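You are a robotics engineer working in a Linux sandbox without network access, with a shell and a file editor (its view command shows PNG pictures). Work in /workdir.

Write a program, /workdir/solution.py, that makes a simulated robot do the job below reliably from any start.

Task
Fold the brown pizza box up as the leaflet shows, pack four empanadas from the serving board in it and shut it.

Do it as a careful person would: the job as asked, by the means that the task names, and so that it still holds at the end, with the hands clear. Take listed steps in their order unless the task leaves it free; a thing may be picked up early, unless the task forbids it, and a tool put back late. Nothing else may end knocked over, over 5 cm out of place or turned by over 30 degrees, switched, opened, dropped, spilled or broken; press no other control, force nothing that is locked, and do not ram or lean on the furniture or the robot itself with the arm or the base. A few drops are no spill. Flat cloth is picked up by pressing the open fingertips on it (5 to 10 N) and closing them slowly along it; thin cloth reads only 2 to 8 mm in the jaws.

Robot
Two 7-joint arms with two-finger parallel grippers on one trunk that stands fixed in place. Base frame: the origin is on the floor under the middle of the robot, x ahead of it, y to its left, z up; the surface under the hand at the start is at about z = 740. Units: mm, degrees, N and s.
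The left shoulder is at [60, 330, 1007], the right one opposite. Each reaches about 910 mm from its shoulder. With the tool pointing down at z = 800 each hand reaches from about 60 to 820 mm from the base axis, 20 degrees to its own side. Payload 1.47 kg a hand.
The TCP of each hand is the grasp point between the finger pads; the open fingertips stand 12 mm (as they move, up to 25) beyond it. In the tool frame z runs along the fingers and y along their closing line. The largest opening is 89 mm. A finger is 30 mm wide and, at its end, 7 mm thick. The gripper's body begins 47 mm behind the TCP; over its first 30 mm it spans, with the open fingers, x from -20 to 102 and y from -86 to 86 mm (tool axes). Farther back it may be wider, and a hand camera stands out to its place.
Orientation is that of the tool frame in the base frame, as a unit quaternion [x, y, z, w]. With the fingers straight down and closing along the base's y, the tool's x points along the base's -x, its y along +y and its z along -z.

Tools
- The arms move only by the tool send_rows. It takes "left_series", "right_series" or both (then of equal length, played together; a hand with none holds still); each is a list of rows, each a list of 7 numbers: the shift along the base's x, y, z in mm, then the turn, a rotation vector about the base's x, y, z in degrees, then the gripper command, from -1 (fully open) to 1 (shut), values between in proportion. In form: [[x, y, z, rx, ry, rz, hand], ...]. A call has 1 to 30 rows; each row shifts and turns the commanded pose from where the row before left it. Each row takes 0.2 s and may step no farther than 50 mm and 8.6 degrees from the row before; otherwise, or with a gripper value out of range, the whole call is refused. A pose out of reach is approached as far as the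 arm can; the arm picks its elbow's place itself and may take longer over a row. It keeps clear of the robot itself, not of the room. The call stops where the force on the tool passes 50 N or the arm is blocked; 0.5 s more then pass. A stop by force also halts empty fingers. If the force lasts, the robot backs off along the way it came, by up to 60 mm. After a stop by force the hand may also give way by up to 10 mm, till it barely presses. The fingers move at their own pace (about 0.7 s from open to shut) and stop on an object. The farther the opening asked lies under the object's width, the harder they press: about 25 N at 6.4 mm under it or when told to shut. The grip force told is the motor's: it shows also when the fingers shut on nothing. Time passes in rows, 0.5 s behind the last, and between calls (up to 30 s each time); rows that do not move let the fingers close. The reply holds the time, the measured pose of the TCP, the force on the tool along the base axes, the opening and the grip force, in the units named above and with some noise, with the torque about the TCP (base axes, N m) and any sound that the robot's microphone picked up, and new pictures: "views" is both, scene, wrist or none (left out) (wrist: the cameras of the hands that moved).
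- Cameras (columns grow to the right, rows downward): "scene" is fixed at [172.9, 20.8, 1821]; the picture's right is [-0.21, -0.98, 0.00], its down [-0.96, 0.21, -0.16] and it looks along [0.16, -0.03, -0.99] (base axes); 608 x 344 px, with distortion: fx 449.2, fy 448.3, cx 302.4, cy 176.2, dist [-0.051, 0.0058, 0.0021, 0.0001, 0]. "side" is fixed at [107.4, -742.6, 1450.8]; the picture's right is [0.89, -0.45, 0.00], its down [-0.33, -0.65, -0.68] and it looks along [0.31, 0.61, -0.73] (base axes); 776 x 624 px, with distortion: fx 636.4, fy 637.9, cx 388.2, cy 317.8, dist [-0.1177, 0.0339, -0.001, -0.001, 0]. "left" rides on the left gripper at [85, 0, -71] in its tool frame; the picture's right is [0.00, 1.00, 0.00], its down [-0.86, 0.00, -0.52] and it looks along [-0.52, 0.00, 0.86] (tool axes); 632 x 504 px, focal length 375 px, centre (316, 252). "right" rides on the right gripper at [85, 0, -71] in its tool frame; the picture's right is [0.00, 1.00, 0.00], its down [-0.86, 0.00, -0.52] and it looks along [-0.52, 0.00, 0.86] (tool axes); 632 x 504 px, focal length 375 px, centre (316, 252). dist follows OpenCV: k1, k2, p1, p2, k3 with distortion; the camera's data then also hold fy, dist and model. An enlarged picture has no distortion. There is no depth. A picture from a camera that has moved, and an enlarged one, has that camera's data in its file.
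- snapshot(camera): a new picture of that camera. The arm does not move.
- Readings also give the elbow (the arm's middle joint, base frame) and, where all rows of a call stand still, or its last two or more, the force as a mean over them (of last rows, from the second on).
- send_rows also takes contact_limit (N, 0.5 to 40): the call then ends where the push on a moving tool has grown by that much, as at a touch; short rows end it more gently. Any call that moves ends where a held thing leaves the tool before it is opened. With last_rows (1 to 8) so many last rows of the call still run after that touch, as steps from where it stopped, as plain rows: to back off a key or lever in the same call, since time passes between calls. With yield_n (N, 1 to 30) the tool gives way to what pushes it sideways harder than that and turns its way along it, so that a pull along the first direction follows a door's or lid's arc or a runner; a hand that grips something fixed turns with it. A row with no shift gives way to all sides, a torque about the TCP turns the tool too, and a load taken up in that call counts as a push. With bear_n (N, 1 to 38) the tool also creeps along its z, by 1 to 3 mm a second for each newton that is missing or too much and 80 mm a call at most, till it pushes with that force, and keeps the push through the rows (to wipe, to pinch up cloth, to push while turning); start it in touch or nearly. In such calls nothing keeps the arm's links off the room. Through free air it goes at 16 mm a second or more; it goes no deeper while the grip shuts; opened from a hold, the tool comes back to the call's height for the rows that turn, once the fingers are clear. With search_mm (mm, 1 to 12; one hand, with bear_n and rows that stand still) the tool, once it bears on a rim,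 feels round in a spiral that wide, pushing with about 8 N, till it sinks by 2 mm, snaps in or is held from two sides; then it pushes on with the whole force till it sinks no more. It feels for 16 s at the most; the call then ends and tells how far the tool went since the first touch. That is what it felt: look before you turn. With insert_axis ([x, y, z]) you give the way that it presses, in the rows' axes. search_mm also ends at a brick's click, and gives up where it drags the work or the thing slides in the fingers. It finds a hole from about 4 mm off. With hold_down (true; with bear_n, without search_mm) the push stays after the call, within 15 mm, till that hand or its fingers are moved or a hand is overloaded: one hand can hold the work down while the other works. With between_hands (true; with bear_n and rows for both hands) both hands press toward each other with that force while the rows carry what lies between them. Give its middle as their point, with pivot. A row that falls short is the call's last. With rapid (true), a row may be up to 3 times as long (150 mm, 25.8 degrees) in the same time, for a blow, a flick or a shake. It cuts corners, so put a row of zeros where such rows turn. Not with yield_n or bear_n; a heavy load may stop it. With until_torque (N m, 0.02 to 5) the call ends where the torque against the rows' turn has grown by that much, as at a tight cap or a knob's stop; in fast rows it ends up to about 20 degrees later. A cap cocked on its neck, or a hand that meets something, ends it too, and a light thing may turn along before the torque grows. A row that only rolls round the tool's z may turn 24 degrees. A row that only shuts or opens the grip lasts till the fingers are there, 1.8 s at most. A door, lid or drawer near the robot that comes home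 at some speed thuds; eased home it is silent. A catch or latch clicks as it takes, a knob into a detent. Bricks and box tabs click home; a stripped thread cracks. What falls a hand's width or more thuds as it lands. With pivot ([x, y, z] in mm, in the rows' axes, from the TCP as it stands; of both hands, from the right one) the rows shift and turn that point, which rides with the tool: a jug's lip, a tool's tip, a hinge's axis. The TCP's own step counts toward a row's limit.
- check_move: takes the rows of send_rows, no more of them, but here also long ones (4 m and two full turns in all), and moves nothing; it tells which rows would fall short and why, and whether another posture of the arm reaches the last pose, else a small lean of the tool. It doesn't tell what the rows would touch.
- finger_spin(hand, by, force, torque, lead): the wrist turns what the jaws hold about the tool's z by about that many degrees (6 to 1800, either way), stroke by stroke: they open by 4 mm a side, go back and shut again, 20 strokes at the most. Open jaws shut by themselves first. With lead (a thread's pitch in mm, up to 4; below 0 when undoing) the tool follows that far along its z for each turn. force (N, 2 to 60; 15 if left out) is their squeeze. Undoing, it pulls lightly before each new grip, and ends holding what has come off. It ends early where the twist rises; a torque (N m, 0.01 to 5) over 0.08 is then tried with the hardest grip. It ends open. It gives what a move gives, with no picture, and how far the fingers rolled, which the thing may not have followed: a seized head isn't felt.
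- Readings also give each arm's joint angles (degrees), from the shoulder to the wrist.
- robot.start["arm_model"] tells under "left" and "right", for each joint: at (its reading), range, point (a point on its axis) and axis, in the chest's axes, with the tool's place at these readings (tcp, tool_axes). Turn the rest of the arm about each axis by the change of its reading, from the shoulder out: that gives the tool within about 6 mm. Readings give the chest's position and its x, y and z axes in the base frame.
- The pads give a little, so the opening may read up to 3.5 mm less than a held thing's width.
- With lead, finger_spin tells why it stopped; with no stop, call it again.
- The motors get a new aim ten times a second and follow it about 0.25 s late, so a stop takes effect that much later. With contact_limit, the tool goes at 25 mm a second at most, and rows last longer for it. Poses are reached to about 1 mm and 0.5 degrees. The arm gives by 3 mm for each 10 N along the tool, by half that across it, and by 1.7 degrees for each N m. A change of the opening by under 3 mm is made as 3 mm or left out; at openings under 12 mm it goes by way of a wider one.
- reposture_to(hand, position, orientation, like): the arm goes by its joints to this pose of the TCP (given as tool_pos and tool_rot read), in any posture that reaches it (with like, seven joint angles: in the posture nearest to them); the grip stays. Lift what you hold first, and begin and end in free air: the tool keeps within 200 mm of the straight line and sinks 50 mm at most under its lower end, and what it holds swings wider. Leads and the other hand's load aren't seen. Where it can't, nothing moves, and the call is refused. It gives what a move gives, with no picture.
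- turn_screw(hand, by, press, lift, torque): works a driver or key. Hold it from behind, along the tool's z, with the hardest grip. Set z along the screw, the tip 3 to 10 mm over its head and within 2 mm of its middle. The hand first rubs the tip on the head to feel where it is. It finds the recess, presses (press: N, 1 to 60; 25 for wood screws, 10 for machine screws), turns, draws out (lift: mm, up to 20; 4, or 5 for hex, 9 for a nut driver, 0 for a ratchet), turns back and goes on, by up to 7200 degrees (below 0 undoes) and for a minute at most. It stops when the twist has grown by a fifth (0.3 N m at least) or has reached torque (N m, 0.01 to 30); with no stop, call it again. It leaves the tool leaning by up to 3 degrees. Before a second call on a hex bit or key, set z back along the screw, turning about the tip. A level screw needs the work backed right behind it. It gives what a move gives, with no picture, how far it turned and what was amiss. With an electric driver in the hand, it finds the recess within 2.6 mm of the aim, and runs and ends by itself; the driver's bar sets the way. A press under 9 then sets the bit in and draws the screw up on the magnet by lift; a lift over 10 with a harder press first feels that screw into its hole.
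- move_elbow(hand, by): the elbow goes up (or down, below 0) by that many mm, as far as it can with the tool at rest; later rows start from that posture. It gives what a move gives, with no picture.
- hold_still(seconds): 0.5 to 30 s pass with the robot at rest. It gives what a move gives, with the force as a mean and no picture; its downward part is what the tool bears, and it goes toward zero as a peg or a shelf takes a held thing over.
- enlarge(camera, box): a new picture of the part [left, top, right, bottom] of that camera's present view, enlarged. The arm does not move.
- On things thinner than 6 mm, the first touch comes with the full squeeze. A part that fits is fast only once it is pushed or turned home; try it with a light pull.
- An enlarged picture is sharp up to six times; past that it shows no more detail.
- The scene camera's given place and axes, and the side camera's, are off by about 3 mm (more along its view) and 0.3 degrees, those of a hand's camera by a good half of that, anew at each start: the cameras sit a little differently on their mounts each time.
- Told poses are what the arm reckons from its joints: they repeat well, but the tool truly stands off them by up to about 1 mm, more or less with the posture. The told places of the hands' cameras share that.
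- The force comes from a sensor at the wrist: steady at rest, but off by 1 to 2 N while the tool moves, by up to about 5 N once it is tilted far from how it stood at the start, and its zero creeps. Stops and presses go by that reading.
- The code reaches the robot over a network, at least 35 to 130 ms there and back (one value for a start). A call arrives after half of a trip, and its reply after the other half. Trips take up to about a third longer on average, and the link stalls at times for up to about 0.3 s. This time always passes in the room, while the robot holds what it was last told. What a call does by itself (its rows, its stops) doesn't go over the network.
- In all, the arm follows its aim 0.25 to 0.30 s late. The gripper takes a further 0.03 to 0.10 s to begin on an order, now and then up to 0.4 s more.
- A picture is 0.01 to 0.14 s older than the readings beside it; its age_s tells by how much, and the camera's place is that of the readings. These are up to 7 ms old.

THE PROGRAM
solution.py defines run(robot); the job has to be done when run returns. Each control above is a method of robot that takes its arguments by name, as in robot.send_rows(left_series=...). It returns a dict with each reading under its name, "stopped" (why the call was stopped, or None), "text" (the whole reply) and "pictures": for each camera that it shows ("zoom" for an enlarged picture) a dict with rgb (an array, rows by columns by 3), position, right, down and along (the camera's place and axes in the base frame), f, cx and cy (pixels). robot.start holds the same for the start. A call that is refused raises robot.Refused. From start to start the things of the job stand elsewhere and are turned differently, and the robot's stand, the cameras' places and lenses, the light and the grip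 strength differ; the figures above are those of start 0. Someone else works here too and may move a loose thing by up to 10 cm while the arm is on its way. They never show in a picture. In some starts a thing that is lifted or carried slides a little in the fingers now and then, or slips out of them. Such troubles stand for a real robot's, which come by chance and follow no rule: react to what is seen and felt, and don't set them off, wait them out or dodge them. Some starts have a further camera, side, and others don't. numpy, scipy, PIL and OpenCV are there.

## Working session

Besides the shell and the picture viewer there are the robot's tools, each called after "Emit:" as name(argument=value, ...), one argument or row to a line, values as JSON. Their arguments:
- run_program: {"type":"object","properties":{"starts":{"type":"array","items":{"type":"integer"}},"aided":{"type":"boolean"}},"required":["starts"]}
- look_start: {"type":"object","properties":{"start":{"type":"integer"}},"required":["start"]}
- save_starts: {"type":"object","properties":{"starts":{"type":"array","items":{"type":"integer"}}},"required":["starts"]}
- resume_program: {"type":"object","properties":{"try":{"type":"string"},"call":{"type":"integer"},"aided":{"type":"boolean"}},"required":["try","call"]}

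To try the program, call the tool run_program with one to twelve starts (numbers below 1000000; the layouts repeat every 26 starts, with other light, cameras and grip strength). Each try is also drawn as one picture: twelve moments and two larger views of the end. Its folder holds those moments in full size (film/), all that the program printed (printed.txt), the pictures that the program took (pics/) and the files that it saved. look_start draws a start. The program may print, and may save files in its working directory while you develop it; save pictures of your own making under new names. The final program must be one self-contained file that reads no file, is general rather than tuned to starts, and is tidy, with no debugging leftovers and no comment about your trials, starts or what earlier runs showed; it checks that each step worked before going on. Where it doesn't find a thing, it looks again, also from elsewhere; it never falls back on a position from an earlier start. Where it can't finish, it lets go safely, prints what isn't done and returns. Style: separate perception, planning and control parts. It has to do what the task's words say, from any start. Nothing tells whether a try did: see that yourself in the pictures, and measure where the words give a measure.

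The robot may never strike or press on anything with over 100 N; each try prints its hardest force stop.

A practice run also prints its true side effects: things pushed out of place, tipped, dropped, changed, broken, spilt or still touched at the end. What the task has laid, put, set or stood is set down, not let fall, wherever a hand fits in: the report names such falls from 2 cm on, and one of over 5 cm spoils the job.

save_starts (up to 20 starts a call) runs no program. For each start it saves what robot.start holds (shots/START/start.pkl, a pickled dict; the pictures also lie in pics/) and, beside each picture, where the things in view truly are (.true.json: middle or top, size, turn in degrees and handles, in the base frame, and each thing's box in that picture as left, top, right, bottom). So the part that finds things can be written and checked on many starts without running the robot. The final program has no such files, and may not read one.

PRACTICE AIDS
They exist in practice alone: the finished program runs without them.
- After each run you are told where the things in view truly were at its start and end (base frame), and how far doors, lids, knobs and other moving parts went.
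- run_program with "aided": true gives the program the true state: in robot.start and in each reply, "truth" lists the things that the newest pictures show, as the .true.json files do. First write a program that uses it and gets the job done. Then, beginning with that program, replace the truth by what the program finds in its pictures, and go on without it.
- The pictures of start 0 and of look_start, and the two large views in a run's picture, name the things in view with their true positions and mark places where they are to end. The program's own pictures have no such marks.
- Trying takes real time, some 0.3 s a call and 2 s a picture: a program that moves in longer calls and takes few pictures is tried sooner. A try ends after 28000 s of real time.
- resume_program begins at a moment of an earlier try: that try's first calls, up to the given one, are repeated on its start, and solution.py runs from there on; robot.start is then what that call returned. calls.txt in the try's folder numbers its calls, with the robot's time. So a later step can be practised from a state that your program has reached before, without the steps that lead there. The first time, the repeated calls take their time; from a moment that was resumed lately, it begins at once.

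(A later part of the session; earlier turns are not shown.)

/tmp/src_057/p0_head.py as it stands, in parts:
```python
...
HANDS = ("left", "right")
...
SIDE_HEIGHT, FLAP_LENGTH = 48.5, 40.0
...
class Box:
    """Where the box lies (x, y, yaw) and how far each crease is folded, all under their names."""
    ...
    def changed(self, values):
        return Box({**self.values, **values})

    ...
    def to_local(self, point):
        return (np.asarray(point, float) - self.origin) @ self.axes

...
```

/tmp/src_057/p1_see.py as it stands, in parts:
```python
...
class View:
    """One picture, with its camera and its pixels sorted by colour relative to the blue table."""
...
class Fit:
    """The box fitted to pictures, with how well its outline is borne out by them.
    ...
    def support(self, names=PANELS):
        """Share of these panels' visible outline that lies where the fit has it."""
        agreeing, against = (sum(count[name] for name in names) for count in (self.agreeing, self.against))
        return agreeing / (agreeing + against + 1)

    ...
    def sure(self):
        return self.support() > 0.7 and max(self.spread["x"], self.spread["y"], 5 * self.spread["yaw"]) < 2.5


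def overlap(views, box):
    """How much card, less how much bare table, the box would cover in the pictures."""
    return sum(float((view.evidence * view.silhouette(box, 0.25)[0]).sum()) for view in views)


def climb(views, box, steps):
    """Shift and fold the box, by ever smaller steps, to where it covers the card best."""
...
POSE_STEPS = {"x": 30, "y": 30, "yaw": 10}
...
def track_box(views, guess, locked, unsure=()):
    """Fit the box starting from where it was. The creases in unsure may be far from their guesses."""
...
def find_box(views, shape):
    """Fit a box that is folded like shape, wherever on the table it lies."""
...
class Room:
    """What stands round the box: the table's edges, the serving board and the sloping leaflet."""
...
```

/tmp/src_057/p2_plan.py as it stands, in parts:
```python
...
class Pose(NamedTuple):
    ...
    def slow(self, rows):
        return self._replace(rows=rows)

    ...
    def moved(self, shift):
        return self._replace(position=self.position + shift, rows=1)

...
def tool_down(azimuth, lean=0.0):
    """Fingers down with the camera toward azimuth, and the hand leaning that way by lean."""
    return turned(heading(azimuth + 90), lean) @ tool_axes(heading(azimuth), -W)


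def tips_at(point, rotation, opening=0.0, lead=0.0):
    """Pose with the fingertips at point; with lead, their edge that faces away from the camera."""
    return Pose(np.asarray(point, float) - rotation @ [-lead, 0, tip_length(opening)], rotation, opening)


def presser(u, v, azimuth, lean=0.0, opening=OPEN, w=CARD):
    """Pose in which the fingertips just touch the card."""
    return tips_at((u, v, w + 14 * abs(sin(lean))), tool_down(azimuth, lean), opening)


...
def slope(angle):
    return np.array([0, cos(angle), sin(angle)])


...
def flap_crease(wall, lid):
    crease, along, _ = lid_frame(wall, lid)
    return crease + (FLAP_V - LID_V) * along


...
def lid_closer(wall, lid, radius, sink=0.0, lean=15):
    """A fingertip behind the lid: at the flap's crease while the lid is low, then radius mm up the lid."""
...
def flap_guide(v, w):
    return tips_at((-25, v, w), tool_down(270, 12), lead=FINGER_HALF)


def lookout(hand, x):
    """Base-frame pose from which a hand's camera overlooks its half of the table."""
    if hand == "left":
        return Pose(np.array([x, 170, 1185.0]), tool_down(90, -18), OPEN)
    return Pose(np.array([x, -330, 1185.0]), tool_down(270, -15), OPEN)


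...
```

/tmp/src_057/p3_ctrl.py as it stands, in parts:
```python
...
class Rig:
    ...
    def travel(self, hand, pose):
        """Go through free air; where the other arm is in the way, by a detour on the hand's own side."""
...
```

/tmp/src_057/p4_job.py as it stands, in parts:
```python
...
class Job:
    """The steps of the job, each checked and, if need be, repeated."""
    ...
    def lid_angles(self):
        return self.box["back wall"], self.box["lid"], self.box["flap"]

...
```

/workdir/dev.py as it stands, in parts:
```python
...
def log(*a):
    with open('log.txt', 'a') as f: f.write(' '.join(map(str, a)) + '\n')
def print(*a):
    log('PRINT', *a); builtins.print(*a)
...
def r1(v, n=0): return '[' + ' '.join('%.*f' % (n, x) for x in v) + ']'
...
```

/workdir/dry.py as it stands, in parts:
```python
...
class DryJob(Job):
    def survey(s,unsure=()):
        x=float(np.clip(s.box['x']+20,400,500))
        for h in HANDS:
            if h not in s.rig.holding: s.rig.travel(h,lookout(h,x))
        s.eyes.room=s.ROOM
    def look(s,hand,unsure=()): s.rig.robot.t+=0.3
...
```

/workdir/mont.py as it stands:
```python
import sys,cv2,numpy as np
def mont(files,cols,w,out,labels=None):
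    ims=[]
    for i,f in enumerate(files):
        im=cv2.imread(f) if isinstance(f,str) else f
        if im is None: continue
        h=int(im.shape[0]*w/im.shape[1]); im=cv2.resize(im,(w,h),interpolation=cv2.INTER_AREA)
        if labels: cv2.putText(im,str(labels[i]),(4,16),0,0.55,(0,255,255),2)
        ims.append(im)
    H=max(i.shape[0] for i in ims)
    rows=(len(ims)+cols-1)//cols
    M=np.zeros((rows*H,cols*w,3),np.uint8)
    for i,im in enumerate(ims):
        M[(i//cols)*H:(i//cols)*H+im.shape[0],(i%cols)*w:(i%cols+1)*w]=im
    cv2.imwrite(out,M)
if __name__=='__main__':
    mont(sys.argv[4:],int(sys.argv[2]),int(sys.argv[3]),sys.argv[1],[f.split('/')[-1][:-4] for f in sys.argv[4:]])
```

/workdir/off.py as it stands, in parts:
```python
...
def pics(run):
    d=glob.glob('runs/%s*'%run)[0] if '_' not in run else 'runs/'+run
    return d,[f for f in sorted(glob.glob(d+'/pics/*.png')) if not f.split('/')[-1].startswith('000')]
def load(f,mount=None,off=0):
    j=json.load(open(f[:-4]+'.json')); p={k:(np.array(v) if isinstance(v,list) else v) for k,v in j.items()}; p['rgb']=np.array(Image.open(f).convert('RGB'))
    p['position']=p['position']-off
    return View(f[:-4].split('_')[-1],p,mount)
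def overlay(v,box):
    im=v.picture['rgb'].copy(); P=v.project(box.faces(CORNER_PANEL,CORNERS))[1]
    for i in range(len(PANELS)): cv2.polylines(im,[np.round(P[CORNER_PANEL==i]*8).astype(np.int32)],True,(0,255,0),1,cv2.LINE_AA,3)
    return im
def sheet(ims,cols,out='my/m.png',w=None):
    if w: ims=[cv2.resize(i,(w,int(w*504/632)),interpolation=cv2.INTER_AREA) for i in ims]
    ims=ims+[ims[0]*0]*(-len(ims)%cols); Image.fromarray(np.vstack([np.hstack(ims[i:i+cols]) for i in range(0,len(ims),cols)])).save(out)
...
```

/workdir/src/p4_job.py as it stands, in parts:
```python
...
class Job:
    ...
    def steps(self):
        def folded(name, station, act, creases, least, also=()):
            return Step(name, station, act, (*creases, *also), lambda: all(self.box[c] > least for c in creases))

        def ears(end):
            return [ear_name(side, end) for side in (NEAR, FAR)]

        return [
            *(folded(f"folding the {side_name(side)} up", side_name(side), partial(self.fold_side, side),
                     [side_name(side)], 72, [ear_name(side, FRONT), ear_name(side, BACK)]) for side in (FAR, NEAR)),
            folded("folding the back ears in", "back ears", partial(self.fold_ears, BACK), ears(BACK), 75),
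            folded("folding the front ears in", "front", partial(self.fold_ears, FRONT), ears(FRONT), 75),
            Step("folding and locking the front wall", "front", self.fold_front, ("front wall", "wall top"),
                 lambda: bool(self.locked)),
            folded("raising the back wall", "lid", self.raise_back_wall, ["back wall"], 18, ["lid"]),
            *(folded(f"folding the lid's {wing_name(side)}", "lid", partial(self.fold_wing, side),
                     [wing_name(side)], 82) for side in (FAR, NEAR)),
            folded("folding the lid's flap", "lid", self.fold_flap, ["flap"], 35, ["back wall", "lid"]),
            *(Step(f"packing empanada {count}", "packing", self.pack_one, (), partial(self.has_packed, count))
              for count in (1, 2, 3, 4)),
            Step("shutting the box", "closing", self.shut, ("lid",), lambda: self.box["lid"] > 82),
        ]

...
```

```bash
cd /workdir && sed -n 270,420p src/p1_see.py | grep -n "class Eyes" -A32; cat d61.py; cat off.py; cat build.py; cat dev.py; sed -n 378,391p runs/057_start149/calls.txt; ls runs/057_start149/pics/*.png | xargs -n1 basename | tr '\n' ' '
```

```text
128:class Eyes:
129-    """Takes pictures, and keeps what has been learnt about each camera and the room."""
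130-
131-    def __init__(self, robot, offsets):
132-        self.robot, self.offsets = robot, offsets
133-        self.mounts, self.lights = {}, {}
134-        self.room = None
135-
136-    def look(self, camera, overview=False):
137-        """A new view. The light is judged from overviews alone, since close views may show no table."""
138-        picture = self.robot.snapshot(camera=camera)["pictures"][camera]
139-        picture = {**picture, "position": picture["position"] - self.offsets.get(camera, np.zeros(3))}
140-        view = View(camera, picture, self.mounts.get(camera), None if overview else self.lights.get(camera))
141-        self.lights[camera] = view.light
142-        if self.room:
143-            view.ignore_floor(self.room)
144-        return view
145-
146-


def run(robot):
    np.set_printoptions(suppress=True, precision=1, linewidth=200)
    def show(tag, rep):
        print(tag, 'R', np.array(rep['right_tool_pos']), np.array(rep['right_ft_force']), rep['right_opening'], rep['right_gripper_force'], np.array(rep['right_joint angles']), 'elb', np.array(rep['right_elbow']),
              'L', np.array(rep['left_tool_pos']), np.array(rep['left_ft_force']), rep['stopped'])
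    st = robot.start
    show('start', st)
    sq = partial(wing_squeezer, 30, 18, FAR)
    p0 = sq(-10, rear=3, front=3)
    R = Rotation.from_quat(st['right_tool_rot']).as_matrix() @ p0.rotation.T
    way = [sq(-10, rear=-7, front=50).slow(14), sq(48, front=50).slow(5), sq(40, 190, front=50), sq(-50, 260)]
    poses = [p._replace(position=R @ p.position, rotation=R @ p.rotation) for p in [p0] + Rig.interpolate(p0, way, 40)]
    rows = list(map(Rig.row, poses, poses[1:]))
    for a, b in ((0, 14), (14, 19), (19, 30)):
        rep = robot.send_rows(right_series=rows[a:b], views='wrist')
        show('rows %d' % b, rep)
        if rep['stopped']: robot.snapshot(camera='scene'); break
import sys,pickle,glob,json,re
exec(''.join(open(f).read() for f in sorted(glob.glob('src/p*.py'))))
from PIL import Image
def pics(run):
    d=glob.glob('runs/%s*'%run)[0] if '_' not in run else 'runs/'+run
    return d,[f for f in sorted(glob.glob(d+'/pics/*.png')) if not f.split('/')[-1].startswith('000')]
def load(f,mount=None,off=0):
    j=json.load(open(f[:-4]+'.json')); p={k:(np.array(v) if isinstance(v,list) else v) for k,v in j.items()}; p['rgb']=np.array(Image.open(f).convert('RGB'))
    p['position']=p['position']-off
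    return View(f[:-4].split('_')[-1],p,mount)
def overlay(v,box):
    im=v.picture['rgb'].copy(); P=v.project(box.faces(CORNER_PANEL,CORNERS))[1]
    for i in range(len(PANELS)): cv2.polylines(im,[np.round(P[CORNER_PANEL==i]*8).astype(np.int32)],True,(0,255,0),1,cv2.LINE_AA,3)
    return im
def sheet(ims,cols,out='my/m.png',w=None):
    if w: ims=[cv2.resize(i,(w,int(w*504/632)),interpolation=cv2.INTER_AREA) for i in ims]
    ims=ims+[ims[0]*0]*(-len(ims)%cols); Image.fromarray(np.vstack([np.hstack(ims[i:i+cols]) for i in range(0,len(ims),cols)])).save(out)
def looks(run):
    """(call, tag, values, mounts, [picture files])"""
    d,F=pics(run); calls=[l.split() for l in open(d+'/calls.txt')]; snaps=[int(c[0]) for c in calls if c[-1]=='snapshot']; at=dict(zip(snaps[len(snaps)-len(F):],F))
    return [(n,tag,val,m,[at[k] for k in ((n-1,n) if tag=='survey' else (n,)) if k in at],*o) for n,tag,val,m,*o in pickle.load(open(d+'/fits.pkl','rb'))]
"""build.py final | dev [stop=NAME] [resume=RUN:CALL] [hook=file]"""
import sys,glob,pickle
src=''.join(open(f).read() for f in sorted(glob.glob('src/p*.py')))
if sys.argv[1]!='final':
    o=dict(a.split('=',1) for a in sys.argv[2:]); src+=open('dev.py').read()
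    if 'stop' in o: src+='\nSTOP_AFTER=%r\n'%o['stop']
    if 'resume' in o:
        r,c=o['resume'].split(':'); d=glob.glob('runs/%s*'%r)[0]; S=pickle.load(open(d+'/states.pkl','rb'))
        if int(c) not in S: print('have',sorted(S)); sys.exit(1)
        src+='\nSTATE=%r\n'%S[int(c)]; print(d)
    if 'hook' in o: src+=open(o['hook']).read()
open('solution.py','w').write(src); compile(src,'solution.py','exec')


# ================= DEV WRAPPER =================
import sys, time, pickle, zlib, base64, traceback, builtins
STATE = None; STOP_AFTER = None; HOOK = None
np.set_printoptions(suppress=True, linewidth=250)
def log(*a):
    with open('log.txt', 'a') as f: f.write(' '.join(map(str, a)) + '\n')
def print(*a):
    log('PRINT', *a); builtins.print(*a)
TN = {'near side': 'right side', 'far side': 'left side', 'near front ear': 'right front ear', 'far front ear': 'left front ear',
      'near back ear': 'right back ear', 'far back ear': 'left back ear', 'near wing': 'right lid wing', 'far wing': 'left lid wing', 'flap': 'lid flap'}
SH = {'near side': 'ns', 'far side': 'fs', 'near front ear': 'nfe', 'far front ear': 'ffe', 'near back ear': 'nbe', 'far back ear': 'fbe', 'near wing': 'nw', 'far wing': 'fw',
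      'flap': 'flap', 'front wall': 'front', 'wall top': 'top', 'inner wall': 'inner', 'back wall': 'bw', 'lid': 'lid'}
def r1(v, n=0): return '[' + ' '.join('%.*f' % (n, x) for x in v) + ']'
class Proxy:
    def __init__(s, robot, n=0):
        s.r = robot; s.n = n; s.start = robot.start; s.Refused = robot.Refused; s.truth = {}; s.last = []; s.job = None; s.note(robot.start); s.t0 = time.time()
    def note(s, rep):
        s.fresh = {}
        for t in rep.get('truth') or []:
            if t['name'] == 'empanada': s.fresh.setdefault('emp', []).append(t)
            else: s.fresh[t['name'].replace('brown pizza box', '').strip() or 'box'] = t
        s.truth.update(s.fresh)
    def angles(s):
        return ' '.join('%s=%.0f' % (SH[k], s.fresh[TN.get(k, k)]['now']) for k in SH if k not in s.job.locked and TN.get(k, k) in s.fresh and abs(s.fresh[TN.get(k, k)].get('now') or 0) > 1.5)
    def __getattr__(s, name):
        def call(**k):
            where = '<'.join('%s' % f.name for f in reversed(traceback.extract_stack()[:-1]) if f.name not in ('move', 'call', 'run', 'carry_out', '<module>', '<listcomp>') and 'solution' in f.filename)
            where = '<'.join(dict.fromkeys(where.split('<')))[:26]
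            try: rep = getattr(s.r, name)(**k)
            except s.Refused as e:
                log('REFUSED', name, where, e); raise
            s.n += 1; s.note(rep)
            if name in ('snapshot', 'enlarge'): return rep
            hands = [h for h in HANDS if h + '_series' in k or k.get('hand') == h] or ['left']
            out = '%d t%.0f %s %s' % (s.n, rep['clock'], name[:4] + ('*%d' % len(k[hands[0] + '_series']) if name == 'send_rows' else ''), where)
            box = s.job.box
            for h in HANDS:
                if h in hands or h in s.job.rig.holding and abs(rep[h + '_ft_force'][2] - 30) > 5:
                    p = np.array(rep[h + '_tool_pos']) - s.job.rig.offsets[h]; R = Rotation.from_quat(rep[h + '_tool_rot']).as_matrix(); F = np.array(rep[h + '_ft_force'])
                    tip = p + R[:, 2] * tip_length(rep[h + '_opening'])
                    if box: tip, F = box.to_local(tip), F @ box.axes
                    out += ' |%s %s F%s o%.1f' % (h[0], r1(tip), r1(F), rep[h + '_opening']) + (' g%.1f' % rep[h + '_gripper_force'] if 1 < rep[h + '_gripper_force'] and rep[h + '_opening'] > 14 else '') + (' z%.2f' % F[2] if name == 'hold_still' else '')
                    q = np.array(rep[h + '_joint angles']); a = s.job.rig.arms[h]; m = np.minimum(q - a.low, a.high - q)
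                    if m.min() < 4: out += ' q%d!' % (m.argmin() + 1)
            heard = re.findall('heard:.*', rep['text'])
            extra = rep['stopped'] or ('OUT OF REACH ' + rep['text'][:200] if 'out of reach' in rep['text'] else '')
            odd = [l for l in rep['text'].split('\n') if l.strip() and not re.match(r'(left|right)_|clock|chest|heard|truth|stopped|.*joints allow a turn', l)]
            if odd and not extra and name == 'send_rows' and 'bear_n' not in k: out += ' TEXT ' + ' / '.join(odd)[:160]
            now = s.angles().split(); new = [a for a in now if a not in s.last]; s.last = now
            log(out, *new, *heard, ('STOP ' + extra[:150]) if extra else '')
            return rep
        return call
HOLDERS = {'FRONT_HOLDER': FRONT_HOLDER, 'BACK_EAR_HOLDER': BACK_EAR_HOLDER, 'LID_HOLDER': LID_HOLDER}
class DevJob(Job):
    states = {}; fits = []
    def report(s, tag):
        P = s.rig.robot; b = s.box
        if b is None: return
        n = P.n
        if P.truth and (b['back wall'] + b['lid'] > 5 or 3 < b['front wall'] < 85): P.snapshot(camera='side' if 'side' in P.start.get('pictures', {}) or STATE else 'scene')
        out = '  %d %s box(%.1f %.1f %.1f) ' % (n, tag, b['x'], b['y'], b['yaw']) + ' '.join('%s=%.0f' % (SH[k], b[k]) for k in SH if abs(b[k]) > 1.5 and k not in s.locked)
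        t = P.fresh.get('box')
        if t and abs(P.truth.get('lid', {}).get('now') or 0) < 45:
            out += ' TRUE(%.1f %.1f %.1f)' % (*t['centre'][:2], t['yaw'] % 360)
        log(out, '|| ' + P.angles() if P.fresh else '')
        s.fits.append((n, tag, dict(b.values), dict(s.eyes.mounts), dict(s.rig.offsets))); pickle.dump(s.fits, open('fits.pkl', 'wb'))
    def survey(s, *a, **k):
        try: return Job.survey(s, *a, **k)
        finally: s.report('survey'); s.save()
    def look(s, *a, **k):
        try: return Job.look(s, *a, **k)
        finally: s.report('look')
    def calibrate(s):
        Job.calibrate(s); s.report('calib'); log('  mounts', {k: r1(v, 2) for k, v in s.eyes.mounts.items()}, r1(s.rig.offsets['left'], 2)); s.save()
    def slide(s, movers, goal):
        log('  SLIDE to', goal['x'], goal['y'], goal['yaw']); Job.slide(s, movers, goal)
    def save(s):
        if s.box is None or s.eyes.room is None: return
        st = dict(offsets=s.rig.offsets, box=s.box.values, mounts=s.eyes.mounts, lights=s.eyes.lights, locked=s.locked, room=s.eyes.room.__dict__, step=getattr(s, 'now', None), n=s.rig.robot.n,
                  told={h: tuple(p) for h, p in s.rig.told.items()}, holding={h: tuple(p) for h, p in s.rig.holding.items()}, holder=next((k for k, v in HOLDERS.items() if v is s.holder), None))
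        s.states[st['n']] = base64.b64encode(zlib.compress(pickle.dumps(st))).decode(); pickle.dump(s.states, open('states.pkl', 'wb'))
    def load(s, st):
        s.rig.offsets.update(st['offsets']); s.box = Box(st['box']); s.eyes.mounts = st['mounts']; s.eyes.lights = st.get('lights') or {k: (v, 80.) for k, v in st['tints'].items()}; s.locked = st['locked']; s.eyes.room = Room.__new__(Room); s.eyes.room.__dict__ = st['room']
        s.rig.told = {h: Pose(*p) for h, p in st['told'].items()}; s.rig.holding = {h: Pose(*p) for h, p in st['holding'].items()}; s.holder = HOLDERS.get(st['holder'])
        s.rig.robot.n = st['n']; s.skip = st['step']
    def steps(s):
        steps = Job.steps(s); names = [t.name for t in steps]
        if STOP_AFTER: steps = steps[:1 + [STOP_AFTER in n for n in names].index(True)]
        if getattr(s, 'skip', None):
            steps = steps[names.index(s.skip.replace('four empanadas', 'empanada 1')):]
            if not s.rig.holding: s.survey()
            if steps[0].done(): steps = steps[1:]
        return steps
    def carry_out(s, step):
        s.now = step.name; log('STEP', step.name, 'call', s.rig.robot.n, 'wall %.0f' % (time.time() - s.rig.robot.t0))
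        return Job.carry_out(s, step)
def run(robot):
    P = Proxy(robot); job = P.job = DevJob(P)
    if STATE: job.load(pickle.loads(zlib.decompress(base64.b64decode(STATE))))
    try: HOOK(job) if HOOK else job.run()
    except Exception:
        print(traceback.format_exc()[-900:])
378 732.0 s send_rows
379 735.4 s send_rows
380 736.4 s send_rows
381 738.0 s send_rows
382 739.0 s send_rows
383 741.8 s reposture_to
384 742.6 s reposture_to
385 742.6 s snapshot
386 742.8 s snapshot
387 746.2 s send_rows
388 748.2 s reposture_to
389 749.6 s send_rows
390 751.3 s reposture_to
391 751.5 s snapshot
000_left.png 000_right.png 000_scene.png 000_side.png 005_left.png 006_right.png 008_right.png 011_right.png 013_right.png 016_right.png 018_left.png 021_left.png 023_left.png 026_left.png 029_left.png 039_right.png 060_left.png 061_right.png 065_left.png 071_right.png 084_left.png 085_right.png 087_left.png 097_right.png 109_right.png 129_left.png 130_right.png 132_left.png 141_right.png 147_right.png 154_right.png 159_left.png 160_right.png 163_left.png 169_right.png 180_left.png 181_right.png 183_right.png 191_left.png 199_left.png 208_left.png 211_left.png 220_left.png 232_left.png 240_left.png 259_left.png 263_left.png 264_right.png 266_left.png 274_right.png 281_right.png 291_right.png 295_right.png 303_right.png 312_right.png 316_right.png 323_right.png 332_right.png 335_right.png 344_right.png 348_left.png 349_right.png 352_left.png 361_left.png 362_right.png 364_left.png 366_left.png 371_right.png 379_left.png 381_right.png 383_left.png 385_left.png 390_right.png 398_left.png 399_right.png 402_left.png 404_left.png 409_right.png 417_left.png 418_right.png 421_left.png 423_left.png 428_right.png 436_left.png 437_right.png 442_right.png 461_left.png 462_right.png 
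```

```bash
cd /workdir && cat > mkstate.py <<'E'
"""mkstate.py RUN CALL: rebuild the Job's state just before shutting from a final build's pictures"""
from off import *
import zlib,base64
run,call=sys.argv[1],int(sys.argv[2])
d,F=pics(run); calls=[l.split() for l in open(d+'/calls.txt')]; snaps=[int(c[0]) for c in calls if c[-1]=='snapshot']; at=dict(zip(snaps,F)); assert len(F)==len(snaps)
v=[load(f) for f in F[:2]]; box=track_box(v,find_box(v,Box({'x':470,'y':0,'yaw':180})).box,()).box
print([f[-13:] for f in F[:11]], box['x'],box['y'],box['yaw'])
fits={}
for hand,fs in (('right',F[2:6]),('left',F[6:10])):
    assert all(hand in f for f in fs)
    vs=[]
    for f in fs:
        w=load(f,None) if f==fs[-1] else None
        j=json.load(open(f[:-4]+'.json')); p={k:(np.array(x) if isinstance(x,list) else x) for k,x in j.items()}; p['rgb']=np.array(Image.open(f).convert('RGB'))
        vs.append(View(hand,p,None,v[HANDS.index(hand)].light))
    fits[hand]=Fit(vs,box,{'x':5,'y':5,'yaw':2}); print(hand,fits[hand].support())
off=fits['left'].box.origin-fits['right'].box.origin; offsets={'left':off/2,'right':-off/2}; mounts={h:fits[h].mounts[h] for h in HANDS}
print(offsets,mounts)
v=[load(at[c],mounts[h],offsets[h]) for c,h in zip((call-1,call),HANDS)]
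LF=Job.LOCKED_FRONT
shape=Box({'x':470,'y':0,'yaw':180,**LF,'near back ear':86,'far back ear':86,'back wall':26,'lid':17,'flap':50,'near wing':90,'far wing':90})
best=None
for x in range(330,600,40):
  for y in range(-250,20,40):
    b=shape.changed({'x':x,'y':y,'yaw':188}); s=overlap(v,b)
    if best is None or s>best[0]: best=s,b
fit=track_box(v,climb(v,best[1],POSE_STEPS),tuple(LF)); fit=track_box(v,fit.box,tuple(LF)); print(fit.support(),fit.sure(),{k:round(x,1) for k,x in fit.box.values.items()})
sheet([overlay(w,fit.box) for w in v],2)
room=Room(v,fit.box)
def told(h):
    x=float(np.clip(fit.box['x']+20,400,500)); return tuple(lookout(h,x))
st=dict(offsets=offsets,box=fit.box.values,mounts=mounts,lights={w.camera:w.light for w in v},locked=tuple(LF),room=room.__dict__,step='shutting the box',n=call,told={h:told(h) for h in HANDS},holding={},holder=None)
pickle.dump({call:base64.b64encode(zlib.compress(pickle.dumps(st))).decode()},open(d+'/states.pkl','wb'))
E
python3 mkstate.py 057_start149 386
```

```text
['/005_left.png', '006_right.png', '008_right.png', '011_right.png', '013_right.png', '016_right.png', '/018_left.png', '/021_left.png', '/023_left.png', '/026_left.png', '/029_left.png'] 426.0779888033032 -193.01503709005726 184.1565041706684
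right 0.9975786924939467
left 0.9981617647058824
{'left': array([ 0.72155945, -0.72169206,  0.        ]), 'right': array([-0.72155945,  0.72169206, -0.        ])} {'left': array([-0.26502596, -0.27316519, -2.54849568,  0.19734756, -0.00943044,
       -0.07203448]), 'right': array([-1.53303804, -0.72577906,  0.80541317,  0.12594535,  0.10051393,
       -0.08541672])}
0.9983108108108109 True {'base': 0.0, 'front wall': 89.5, 'wall top': 90, 'inner wall': 90, 'back wall': np.float64(23.5), 'lid': np.float64(17.1), 'flap': np.float64(51.3), 'near side': 89.4, 'near front ear': 88, 'near back ear': np.float64(86.3), 'near wing': np.float64(88.6), 'far side': 89.4, 'far front ear': 88, 'far back ear': np.float64(86.3), 'far wing': np.float64(89.3), 'x': np.float64(429.6), 'y': np.float64(-159.3), 'yaw': np.float64(183.8)}
```

```bash
cd /workdir
cat > h_shut.py <<'E'

def hook(job):
    P = job.rig.robot
    job.survey()
    def emp():
        for t in P.fresh.get('emp', []): log('   emp', r1(job.box.to_local(t['centre']), 1), t.get('yaw'))
    emp()
    move = job.move
    def fine():
        g = lambda k: (P.fresh.get(k) or {}).get('now')
        bw, ld, fl = g('back wall'), g('lid'), g('lid flap')
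        if None not in (bw, ld, fl):
            c = flap_crease(bw, ld); tip = c + FLAP_LENGTH * slope(bw + ld + fl)
            log('     bw %.1f ld %.1f flap %.1f crease %s tip %s' % (bw, ld, fl, r1(c[1:], 1), r1(tip[1:], 1)), {k: g(k) for k in ('front wall', 'wall top', 'inner wall', 'right lid wing', 'left lid wing', 'right back ear', 'left back ear', 'right side', 'left side')})
        else: log('     ', {k: v.get('now') for k, v in P.fresh.items() if k != 'emp'})
    def m(**k):
        r = move(**k); P.snapshot(camera='side'); fine()
        if m.n >= 5: P.snapshot(camera='left')
        m.n += 1
        return r
    m.n = 0
    job.move = m
    self = job
    self.travel("left", flap_guide(-190, 170))
    wall, lid, _ = self.lid_angles()
    self.travel("right", lid_closer(wall, lid, 0).moved([0, 60, 130]))
    self.look("right")
    wall, lid, _ = self.lid_angles()
    first = lid_closer(wall, lid, 0)
    self.move(right=[first.moved([0, 20, 40]), first.moved(15 * V)])
    self.move(right=[first], step=8)
    self.move(right=[lid_closer(wall + (92 - wall) * s, lid + (30 - lid) * s, 128 - 60 * max(0, s - 0.55))
                     for s in np.linspace(0.05, 1, 20)])
    self.move(right=[lid_closer(92, 30 + 20 * s, 101 - 20 * s, s) for s in np.linspace(0.2, 1, 5)])
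    self.move(right=[lid_closer(92, 50 + 15 * s, 81 - 11 * s, 1 + s) for s in np.linspace(0.2, 1, 5)])
    tips = [flap_crease(91, 65) - FLAP_LENGTH * slope(a) for a in np.linspace(26, 80, 10)]
    self.move(left=[flap_guide(tips[0][1] - 15, tips[0][2] - 12)])
    self.move(left=[flap_guide(v + 1, w - 12) for _, v, w in tips])
    self.move(left=[flap_guide(-64, 58).slow(5)], right=[lid_closer(91, 76, 70, 3, 8).slow(5)])
    self.move(left=[flap_guide(-70, 58).slow(5)], right=[lid_closer(91, 83, 70, 4, 2).slow(5)])
    press = presser(-25, -55, 270, 12, 0, w=50)
    self.move(left=[flap_guide(-90, 62), flap_guide(-90, 110), press.moved(47 * W)], step=15)
    self.move(left=[press], step=2, contact_limit=10)
    emp()
    self.move(left=[press.moved(47 * W), flap_guide(-150, 180)], step=20)
    self.move(right=[tips_at((25, 30, 130), tool_down(90)), tips_at((25, 150, 190), tool_down(90))], step=20)
HOOK = hook
E
python3 build.py dev resume=057_start149:386 hook=h_shut.py
```

```text
runs/057_start149
```

Emit:
resume_program(
  try="057_start149",
  call=386,
  aided=true,
)

```text
start 149: the program ran to its end; ended at 788 s after 45 calls; force stops 0; side effects: none; picture: runs/058_start149/film.png
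truly, at the start (base frame, mm): brown pizza box middle [427.0, -194.0, 741.0], turned -176.0 degrees; empanada middle [566.0, 108.0, 766.0], turned -102.0 degrees; brown pizza box inside top [427.0, -195.0, 743.0], turned -176.0 degrees; empanada middle [641.0, 92.0, 766.0], turned -95.0 degrees; empanada middle [490.0, 108.0, 766.0], turned -93.0 degrees; empanada middle [717.0, 88.0, 766.0], turned -100.0 degrees; serving board middle [601.0, 99.0, 746.0], turned -97.0 degrees; brown pizza box inner wall middle [416.0, -34.0, 741.0], turned to -0.0 degrees (shut 90.0, open 0.0); brown pizza box wall top middle [418.0, -61.0, 741.0], turned to -0.0 degrees (shut 90.0, open 0.0); brown pizza box front wall middle [420.0, -88.0, 741.0], turned to -0.0 degrees (shut 90.0, open 0.0); brown pizza box back wall middle [435.0, -299.0, 741.0], turned to -0.0 degrees (shut 90.0, open 0.0); brown pizza box left front ear middle [565.0, -76.0, 741.0], turned to -0.0 degrees (shut 90.0, open 0.0); brown pizza box right side middle [282.0, -204.0, 741.0], turned to 0.0 degrees (shut 90.0, open 0.0); brown pizza box left side middle [573.0, -183.0, 741.0], turned to 0.0 degrees (shut 90.0, open 0.0); brown pizza box right front ear middle [274.0, -97.0, 741.0], turned to -0.0 degrees (shut 90.0, open 0.0); brown pizza box right back ear middle [290.0, -309.0, 741.0], turned to 0.0 degrees (shut 90.0, open 0.0)
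truly, at the end (base frame, mm): brown pizza box wall top middle [425.0, -82.0, 790.0], turned to 82.7 degrees (shut 90.0, open 0.0); brown pizza box front wall middle [425.0, -79.0, 766.0], turned to 89.4 degrees (shut 90.0, open 0.0); brown pizza box back wall middle [435.0, -243.0, 766.0], turned to 87.3 degrees (shut 90.0, open 0.0); brown pizza box lid flap middle [426.0, -91.0, 771.0], turned to 87.3 degrees (shut 90.0, open 0.0); brown pizza box inner wall middle [425.0, -86.0, 767.0], turned to 96.4 degrees (shut 90.0, open 0.0); brown pizza box lid middle [431.0, -168.0, 790.0], turned to 92.2 degrees (shut 90.0, open 0.0); brown pizza box right lid wing middle [314.0, -172.0, 772.0], turned to 89.8 degrees (shut 90.0, open 0.0); brown pizza box right side middle [309.0, -168.0, 766.0], turned to 89.1 degrees (shut 90.0, open 0.0); brown pizza box left lid wing middle [547.0, -157.0, 772.0], turned to 89.4 degrees (shut 90.0, open 0.0); serving board middle [601.0, 99.0, 746.0], turned -97.0 degrees; brown pizza box left side middle [552.0, -153.0, 766.0], turned to 89.1 degrees (shut 90.0, open 0.0); leaflet middle [831.0, -292.0, 873.0], turned -92.0 degrees
truly, parts that move: brown pizza box inner wall turns from 90 (shut) to 0 (open) degrees: -0 at the start, -1.3 to 108.7 on the way, 96.4 at the end; brown pizza box wall top turns from 90 (shut) to 0 (open) degrees: -0 at the start, -1 to 97.8 on the way, 82.7 at the end; brown pizza box front wall turns from 90 (shut) to 0 (open) degrees: -0 at the start, -0 to 90.6 on the way, 89.4 at the end; brown pizza box back wall turns from 90 (shut) to 0 (open) degrees: -0 at the start, -0.1 to 90.5 on the way, 87.3 at the end; brown pizza box left front ear turns from 90 (shut) to 0 (open) degrees: -0 at the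 start, -75.8 to 168.1 on the way, 89.6 at the end; brown pizza box right side turns from 90 (shut) to 0 (open) degrees: 0 at the start, 0 to 161.3 on the way, 89.1 at the end; brown pizza box left side turns from 90 (shut) to 0 (open) degrees: 0 at the start, 0 to 160.4 on the way, 89.1 at the end; brown pizza box right front ear turns from 90 (shut) to 0 (open) degrees: -0 at the start, -78.5 to 168.5 on the way, 89.6 at the end
```

```bash
cd /workdir; cut -c1-330 runs/058_start149/log.txt; ls runs/058_start149/pics | grep png | tr '\n' ' '; cp /tmp/solution_057.py solution.py
```

```text
387 t744 repo reposture<travel<survey<ho |l [-42 -330 433] F[1 -0 0] o88.3 nbe=85 fbe=88 nw=90 fw=90 flap=48 bw=26 lid=16 
388 t744 repo reposture<travel<survey<ho |r [-8 175 433] F[-0 -0 0] o88.8 
  390 survey box(429.8 -159.0 183.8) nbe=86 fbe=86 nw=89 fw=89 flap=51 bw=23 lid=17 TRUE(430.0 -161.0 184.0) || nbe=85 fbe=88 nw=90 fw=90 flap=48 bw=26 lid=16
   emp [-55.0 -24.4 17.0] 4.0
   emp [52.2 -24.6 17.0] 4.0
   emp [-55.8 38.8 17.0] 3.0
   emp [51.5 38.6 17.0] 4.0
392 t746 send*1 travel<hook |l [-42 -334 422] F[1 -1 0] o0.0 
393 t749 repo reposture<travel<hook |l [-25 -204 166] F[-1 0 -0] o0.0 
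394 t750 send*1 travel<hook |r [-8 179 421] F[-0 0 0] o0.0 
395 t752 repo reposture<travel<hook |r [25 310 222] F[-0 -0 0] o0.0 nw=90 fw=90 lid=16 
  396 look box(429.9 -156.1 184.0) nbe=86 fbe=86 nw=89 fw=88 flap=49 bw=23 lid=18 TRUE(430.0 -161.0 184.0) || nw=90 fw=90 flap=48 lid=16
398 t755 send*5 m<hook |r [25 265 92] F[0 -0 0] o0.0 nbe=85 bw=26 
     bw 25.6 ld 15.6 flap 48.5 crease [240.2 123.2] tip [240.4 163.2] {'front wall': 89.4, 'wall top': 82.6, 'inner wall': 96.4, 'right lid wing': 90.3, 'left lid wing': 89.9, 'right back ear': 84.7, 'left back ear': None, 'right side': None, 'left side': None}
400 t756 send*2 m<hook |r [26 251 92] F[-0 0 0] o0.0 
     bw 26.5 ld 15.7 flap 48.5 crease [238.1 125.8] tip [237.6 165.8] {'front wall': 89.4, 'wall top': 82.6, 'inner wall': 96.4, 'right lid wing': 90.3, 'left lid wing': 89.9, 'right back ear': 84.7, 'left back ear': None, 'right side': None, 'left side': None}
402 t761 send*20 m<hook |r [26 43 133] F[-1 1 1] o0.0 nbe=90 fbe=90 bw=90 lid=35 
     bw 89.8 ld 35.0 flap 48.5 crease [-5.7 175.4] tip [-45.4 180.1] {'front wall': None, 'wall top': 82.6, 'inner wall': 96.4, 'right lid wing': 90.3, 'left lid wing': 89.9, 'right back ear': 89.6, 'left back ear': 89.6, 'right side': 88.9, 'left side': None}
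404 t763 send*5 m<hook |r [26 32 96] F[0 0 3] o0.0 lid=54 
     bw 90.5 ld 54.1 flap 48.5 crease [-43.7 138.4] tip [-82.7 129.3] {'front wall': 89.4, 'wall top': 82.6, 'inner wall': 96.4, 'right lid wing': 90.3, 'left lid wing': 89.9, 'right back ear': 90.0, 'left back ear': None, 'right side': 88.9, 'left side': None}
406 t764 send*5 m<hook |r [25 30 73] F[-0 -1 3] o0.0 fbe=90 lid=69 
     bw 90.5 ld 69.3 flap 48.5 crease [-62.6 102.6] tip [-97.8 83.6] {'front wall': 89.4, 'wall top': 82.6, 'inner wall': 96.4, 'right lid wing': 90.3, 'left lid wing': None, 'right back ear': 90.0, 'left back ear': 90.0, 'right side': 88.9, 'left side': None}
408 t766 send*3 m<hook |l [-25 -126 81] F[-1 0 -0] o0.0 
     bw 90.5 ld 69.2 flap 48.5 crease [-62.5 102.8] tip [-97.8 83.9] {'front wall': 89.4, 'wall top': 82.6, 'inner wall': 96.4, 'right lid wing': 90.3, 'left lid wing': None, 'right back ear': 90.0, 'left back ear': None, 'right side': 88.9, 'left side': None}
411 t769 send*10 m<hook |l [-25 -84 57] F[-2 -4 -0] o0.0 flap=91 
     bw 89.5 ld 69.3 flap 91.4 crease [-60.8 105.1] tip [-74.4 67.4] {'front wall': 89.4, 'wall top': 82.6, 'inner wall': 96.4, 'right lid wing': 90.3, 'left lid wing': None, 'right back ear': 89.5, 'left back ear': None, 'right side': 88.9, 'left side': None}
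414 t771 send*5 m<hook |l [-25 -82 54] F[-1 -4 -0] o0.0 |r [25 29 64] F[1 4 6] o0.0 flap=96 lid=78 
     bw 89.7 ld 78.5 flap 95.7 crease [-68.1 81.0] tip [-72.4 41.2] {'front wall': 89.4, 'wall top': 82.6, 'inner wall': 96.4, 'right lid wing': 90.3, 'left lid wing': None, 'right back ear': 89.6, 'left back ear': None, 'right side': 88.9, 'left side': None}
417 t773 send*5 m<hook |l [-25 -86 55] F[-1 -0 -0] o0.0 |r [26 27 55] F[-1 1 3] o0.0 nbe=89 flap=90 bw=88 lid=89 
     bw 87.4 ld 89.2 flap 89.7 crease [-69.1 58.7] tip [-71.7 18.8] {'front wall': 89.4, 'wall top': 82.6, 'inner wall': 96.4, 'right lid wing': 90.3, 'left lid wing': None, 'right back ear': 89.4, 'left back ear': None, 'right side': 88.9, 'left side': None}
420 t776 send*10 m<hook |l [-25 -56 101] F[-1 0 -0] o0.0 flap=89 bw=87 lid=90 
     bw 87.1 ld 89.6 flap 89.2 crease [-68.9 58.5] tip [-71.8 18.6] {'front wall': 89.4, 'wall top': 82.6, 'inner wall': 96.4, 'right lid wing': 90.3, 'left lid wing': None, 'right back ear': 89.3, 'left back ear': None, 'right side': 88.9, 'left side': None}
423 t782 send*24 m<hook |l [-25 -56 54] F[-0 -0 2] o0.0 nbe=90 flap=87 lid=92 
     bw 87.3 ld 92.1 flap 87.4 crease [-69.3 51.2] tip [-71.6 11.3] {'front wall': 89.4, 'wall top': 82.7, 'inner wall': 96.4, 'right lid wing': 89.8, 'left lid wing': None, 'right back ear': 89.5, 'left back ear': None, 'right side': 89.1, 'left side': None}
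   emp [-55.8 -21.3 17.0] 4.0
   emp [51.5 -21.7 17.0] 4.0
   emp [-55.3 42.9 17.0] 3.0
   emp [51.9 41.4 17.0] 4.0
426 t784 send*10 m<hook |l [-24 -165 177] F[-1 -0 -0] o0.0 
     bw 87.3 ld 92.2 flap 87.3 crease [-69.3 51.0] tip [-71.6 11.0] {'front wall': 89.4, 'wall top': 82.7, 'inner wall': 96.4, 'right lid wing': 89.8, 'left lid wing': None, 'right back ear': 89.5, 'left back ear': None, 'right side': 89.1, 'left side': None}
429 t788 send*11 m<hook |r [26 150 189] F[0 -0 0] o0.0 fbe=90 
     bw 87.3 ld 92.2 flap 87.3 crease [-69.3 51.0] tip [-71.6 11.0] {'front wall': 89.4, 'wall top': 82.7, 'inner wall': 96.4, 'right lid wing': None, 'left lid wing': None, 'right back ear': 89.5, 'left back ear': 89.5, 'right side': None, 'left side': None}
438_right.png 441_left.png 442_right.png 443_side.png 448_right.png 449_side.png 451_side.png 453_side.png 456_side.png 458_side.png 460_side.png 462_side.png 463_left.png 465_side.png 466_left.png 468_side.png 469_left.png 471_side.png 472_left.png 474_side.png 475_left.png 477_side.png 478_left.png 480_side.png 481_left.png 483_side.png 484_left.png 
```

```bash
cd /workdir && for f in runs/05[12]_*/log.txt runs/048_*/log.txt; do if grep -q "STEP shutting" $f; then echo -n "$(echo $f | cut -d/ -f2) "; sed -n '/STEP shutting/,$p' $f | grep -E "send.* shut" | tail -n 7 | head -n 6 | sed -E 's/^[0-9]+ t[0-9]+ send\*[0-9]+ shut[^ ]* //; s/ o0.0//g; s/ (nbe|fbe|nw|fw|ns|fs)=[0-9]+//g' | awk 'NR!=1 && NR!=5' | tr '\n' ';' | cut -c1-260; echo; fi; done | grep -v '^$'; echo; for f in runs/052_*/log.txt runs/048_*/log.txt runs/046_*/log.txt; do sed -n '/packing empanada 4/,$p' $f | grep -E "survey box|look box" | tail -n 3 | head -n 2 | sed -E 's/ (nbe|fbe|nw|fw|ns|fs|flap|bw|lid)=[0-9]+//g' | tr '\n' ' '; echo; done | grep TRUE | cut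 -c1-170
```

```text
051_start52 |l [-26 -81 57] F[0 -3 -0] ;|l [-26 -82 53] F[0 -4 -0] |r [24 27 65] F[0 3 5] ;|l [-25 -85 56] F[-0 0 0] |r [24 26 56] F[-2 2 2] ;|l [-26 -56 54] F[-0 0 2] ;
051_start53 |l [-25 -81 56] F[2 -5 -0] ;|l [-25 -81 53] F[1 -5 -1] |r [25 28 64] F[1 3 7] ;|l [-25 -84 56] F[1 -1 -1] |r [26 26 55] F[-0 1 2] ;|l [-25 -55 54] F[1 -2 1] ;
051_start54 |l [-26 -81 56] F[1 -4 0] ;|l [-25 -82 52] F[0 -4 0] |r [23 27 65] F[-0 4 8] ;|l [-26 -86 54] F[0 -2 -0] |r [23 26 56] F[-1 3 5] ;|l [-26 -56 53] F[0 -0 2] ;
051_start56 |l [-25 -81 57] F[-0 -3 0] TEXT stops so far: 1, the hardest at 63 N ;|l [-24 -81 53] F[-1 -4 1] |r [24 28 65] F[-0 3 6] TEXT stops so far: 1, the hardest at 63 N ;|l [-25 -85 55] F[-0 1 1] |r [25 26 55] F[0 -0 3] TEXT stops so far: 1, the hardest at 63 N ;|l 
051_start59 |l [-25 -82 56] F[-0 -3 1] ;|l [-25 -82 52] F[1 -4 0] |r [24 28 64] F[-0 5 5] ;|l [-26 -85 55] F[1 1 0] |r [25 25 55] F[-0 2 2] ;|l [-26 -56 54] F[1 0 2] ;
051_start60 |l [-25 -81 57] F[-0 -4 -1] ;|l [-24 -82 53] F[-1 -5 -0] |r [24 28 65] F[2 4 6] ;|l [-24 -84 55] F[-0 -0 -0] |r [24 26 55] F[-0 1 2] ;|l [-24 -56 54] F[-1 -1 1] ;
051_start62 |l [-26 -82 56] F[1 -5 -1] ;|l [-24 -82 52] F[1 -6 -0] |r [23 27 65] F[1 4 6] ;|l [-25 -85 54] F[1 -2 -0] |r [25 26 55] F[1 2 2] ;|l [-25 -56 53] F[1 -2 1] ;
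051_start63 |l [-25 -82 57] F[-0 -4 0] TEXT stops so far: 1, the hardest at 83 N ;|l [-24 -81 52] F[0 -4 0] |r [24 28 65] F[1 3 6] TEXT stops so far: 1, the hardest at 83 N ;|l [-25 -86 55] F[-0 -0 0] |r [24 26 56] F[-1 1 3] TEXT stops so far: 1, the hardest at 83 N ;|l [
051_start64 |l [-25 -81 56] F[-1 -3 0] ;|l [-25 -81 53] F[-1 -4 0] |r [24 30 65] F[1 3 7] ;|l [-25 -84 55] F[-0 0 0] |r [24 28 55] F[-0 1 3] ;|l [-25 -55 54] F[-0 -0 2] ;
051_start76 |l [-25 -81 57] F[1 -4 0] ;|l [-25 -81 53] F[0 -4 0] |r [25 28 66] F[3 3 6] ;|l [-24 -84 55] F[0 -0 0] |r [25 27 55] F[1 2 4] ;|l [-24 -55 53] F[0 0 2] ;
052_start40 |l [-26 -82 56] F[-1 -5 0] flap=97 lid=69 ;|l [-24 -81 52] F[0 -4 0] |r [23 28 66] F[1 4 6] flap=101 lid=76 ;|l [-25 -85 55] F[0 -1 0] |r [23 25 56] F[0 2 2] flap=92 bw=89 lid=87 ;|l [-25 -56 53] F[-0 -1 2] flap=87 lid=93 ;
052_start41 |l [-25 -82 56] F[-0 -4 0] flap=98 bw=89 lid=71 ;|l [-25 -81 53] F[0 -5 0] |r [25 29 64] F[1 4 7] flap=99 lid=78 ;|l [-24 -85 55] F[0 0 -0] |r [26 27 55] F[-1 2 3] flap=91 bw=88 lid=88 ;|l [-24 -55 53] F[0 0 2] flap=88 lid=92 ;
052_start42 |l [-25 -82 55] F[-0 -4 -0] flap=96 ;|l [-25 -81 52] F[-0 -4 -0] |r [24 28 66] F[0 4 5] flap=103 lid=76 ;|l [-25 -85 55] F[0 0 -0] |r [25 27 55] F[-1 1 3] flap=91 bw=88 lid=88 ;|l [-25 -56 53] F[0 0 1] flap=87 lid=93 ;
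052_start43 |l [-25 -81 56] F[-2 -4 0] flap=99 lid=69 ;|l [-24 -80 52] F[-1 -4 0] |r [24 28 65] F[1 4 6] flap=104 lid=77 ;|l [-25 -84 54] F[-1 0 0] |r [25 26 55] F[-1 1 2] flap=91 bw=88 lid=88 ;|l [-24 -56 52] F[-1 -0 2] flap=87 lid=93 ;
052_start44 |l [-25 -82 57] F[-0 -4 0] flap=97 ;|l [-25 -81 53] F[0 -5 0] |r [24 28 65] F[0 4 6] flap=96 lid=79 ;|l [-25 -84 55] F[0 -0 -0] |r [24 26 55] F[-0 1 2] flap=89 bw=87 lid=90 ;|l [-25 -55 54] F[0 -1 1] flap=87 lid=92 ;
048_start19 |l [-26 -83 56] F[-1 -4 -0] TEXT left joints allow a turn about the tool's z of: [340.0, -70.0] flap=96 ;|l [-25 -82 53] F[-1 -4 -0] |r [24 30 65] F[1 3 5] TEXT left joints allow a turn about the tool's z of: [340.0, -70.0] / right joints allow a turn about th
048_start21 |l [-26 -82 56] F[-0 -3 -0] TEXT left joints allow a turn about the tool's z of: [360.0, -70.0] flap=95 ;|l [-25 -82 52] F[0 -4 -2] |r [24 28 65] F[2 2 5] TEXT left joints allow a turn about the tool's z of: [360.0, -60.0] / right joints allow a turn about the
048_start22 |l [-25 -82 56] F[0 -3 -0] TEXT left joints allow a turn about the tool's z of: [360.0, -70.0] flap=96 ;|l [-25 -81 53] F[-0 -4 -0] |r [24 27 65] F[-0 4 5] TEXT left joints allow a turn about the tool's z of: [360.0, -70.0] / right joints allow a turn about th
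048_start23 |l [-25 -81 56] F[-0 -3 1];|l [-24 -80 53] F[-0 -4 0] |r [24 28 65] F[2 4 7];|l [-25 -84 55] F[-0 1 0] |r [24 26 56] F[0 2 3];|l [-25 -55 53] F[-0 -0 2];
048_start29 |l [-25 -81 56] F[-1 -5 -1] TEXT left joints allow a turn about the tool's z of: [360.0, -70.0] flap=98 ;|l [-25 -82 53] F[-0 -5 -1] |r [25 28 65] F[1 4 6] TEXT left joints allow a turn about the tool's z of: [360.0, -70.0] / right joints allow a turn about th
048_start31 |l [-25 -82 56] F[1 -4 0] TEXT left joints allow a turn about the tool's z of: [340.0, -60.0] flap=98 lid=70 ;|l [-24 -81 52] F[1 -4 0] |r [24 28 65] F[1 3 5] TEXT left joints allow a turn about the tool's z of: [340.0, -70.0] / right joints allow a turn about
048_start32 |l [-25 -82 56] F[1 -4 1] TEXT left joints allow a turn about the tool's z of: [360.0, -70.0] flap=99 bw=89 lid=70 ;|l [-25 -82 52] F[1 -5 0] |r [24 28 64] F[2 3 6] TEXT left joints allow a turn about the tool's z of: [360.0, -70.0] / right joints allow a turn
048_start35 |l [-25 -81 57] F[-0 -4 -1] TEXT left joints allow a turn about the tool's z of: [360.0, -70.0] flap=100 ;|l [-25 -82 52] F[-0 -4 -0] |r [24 28 65] F[1 3 6] TEXT left joints allow a turn about the tool's z of: [360.0, -70.0] / right joints allow a turn about t

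  412 survey box(471.8 -112.9 180.0) TRUE(473.0 -114.0 180.0) ||   418 look box(472.0 -111.8 180.1) TRUE(473.0 -114.0 180.0) || 
  395 survey box(399.9 -189.5 188.1) TRUE(400.0 -192.0 188.0) ||   401 look box(400.4 -187.9 188.1) TRUE(400.0 -192.0 188.0) || 
  415 survey box(390.2 -200.2 188.1) TRUE(390.0 -200.0 188.0) ||   421 look box(390.3 -199.2 188.4) TRUE(390.0 -200.0 188.0) || 
  381 survey box(432.5 -50.9 188.0) TRUE(433.0 -52.0 188.0) ||   387 look box(431.9 -50.0 188.0) TRUE(433.0 -52.0 188.0) || 
  402 survey box(469.9 -111.0 180.2) TRUE(471.0 -112.0 180.0) ||   408 look box(470.8 -107.9 180.3) TRUE(471.0 -112.0 180.0) || 
```

```bash
cd /workdir && python3 mont.py my/m.png 3 420 runs/058_start149/pics/{466,469,472,475,478,484}_left.png
```

```text
(no output)
```

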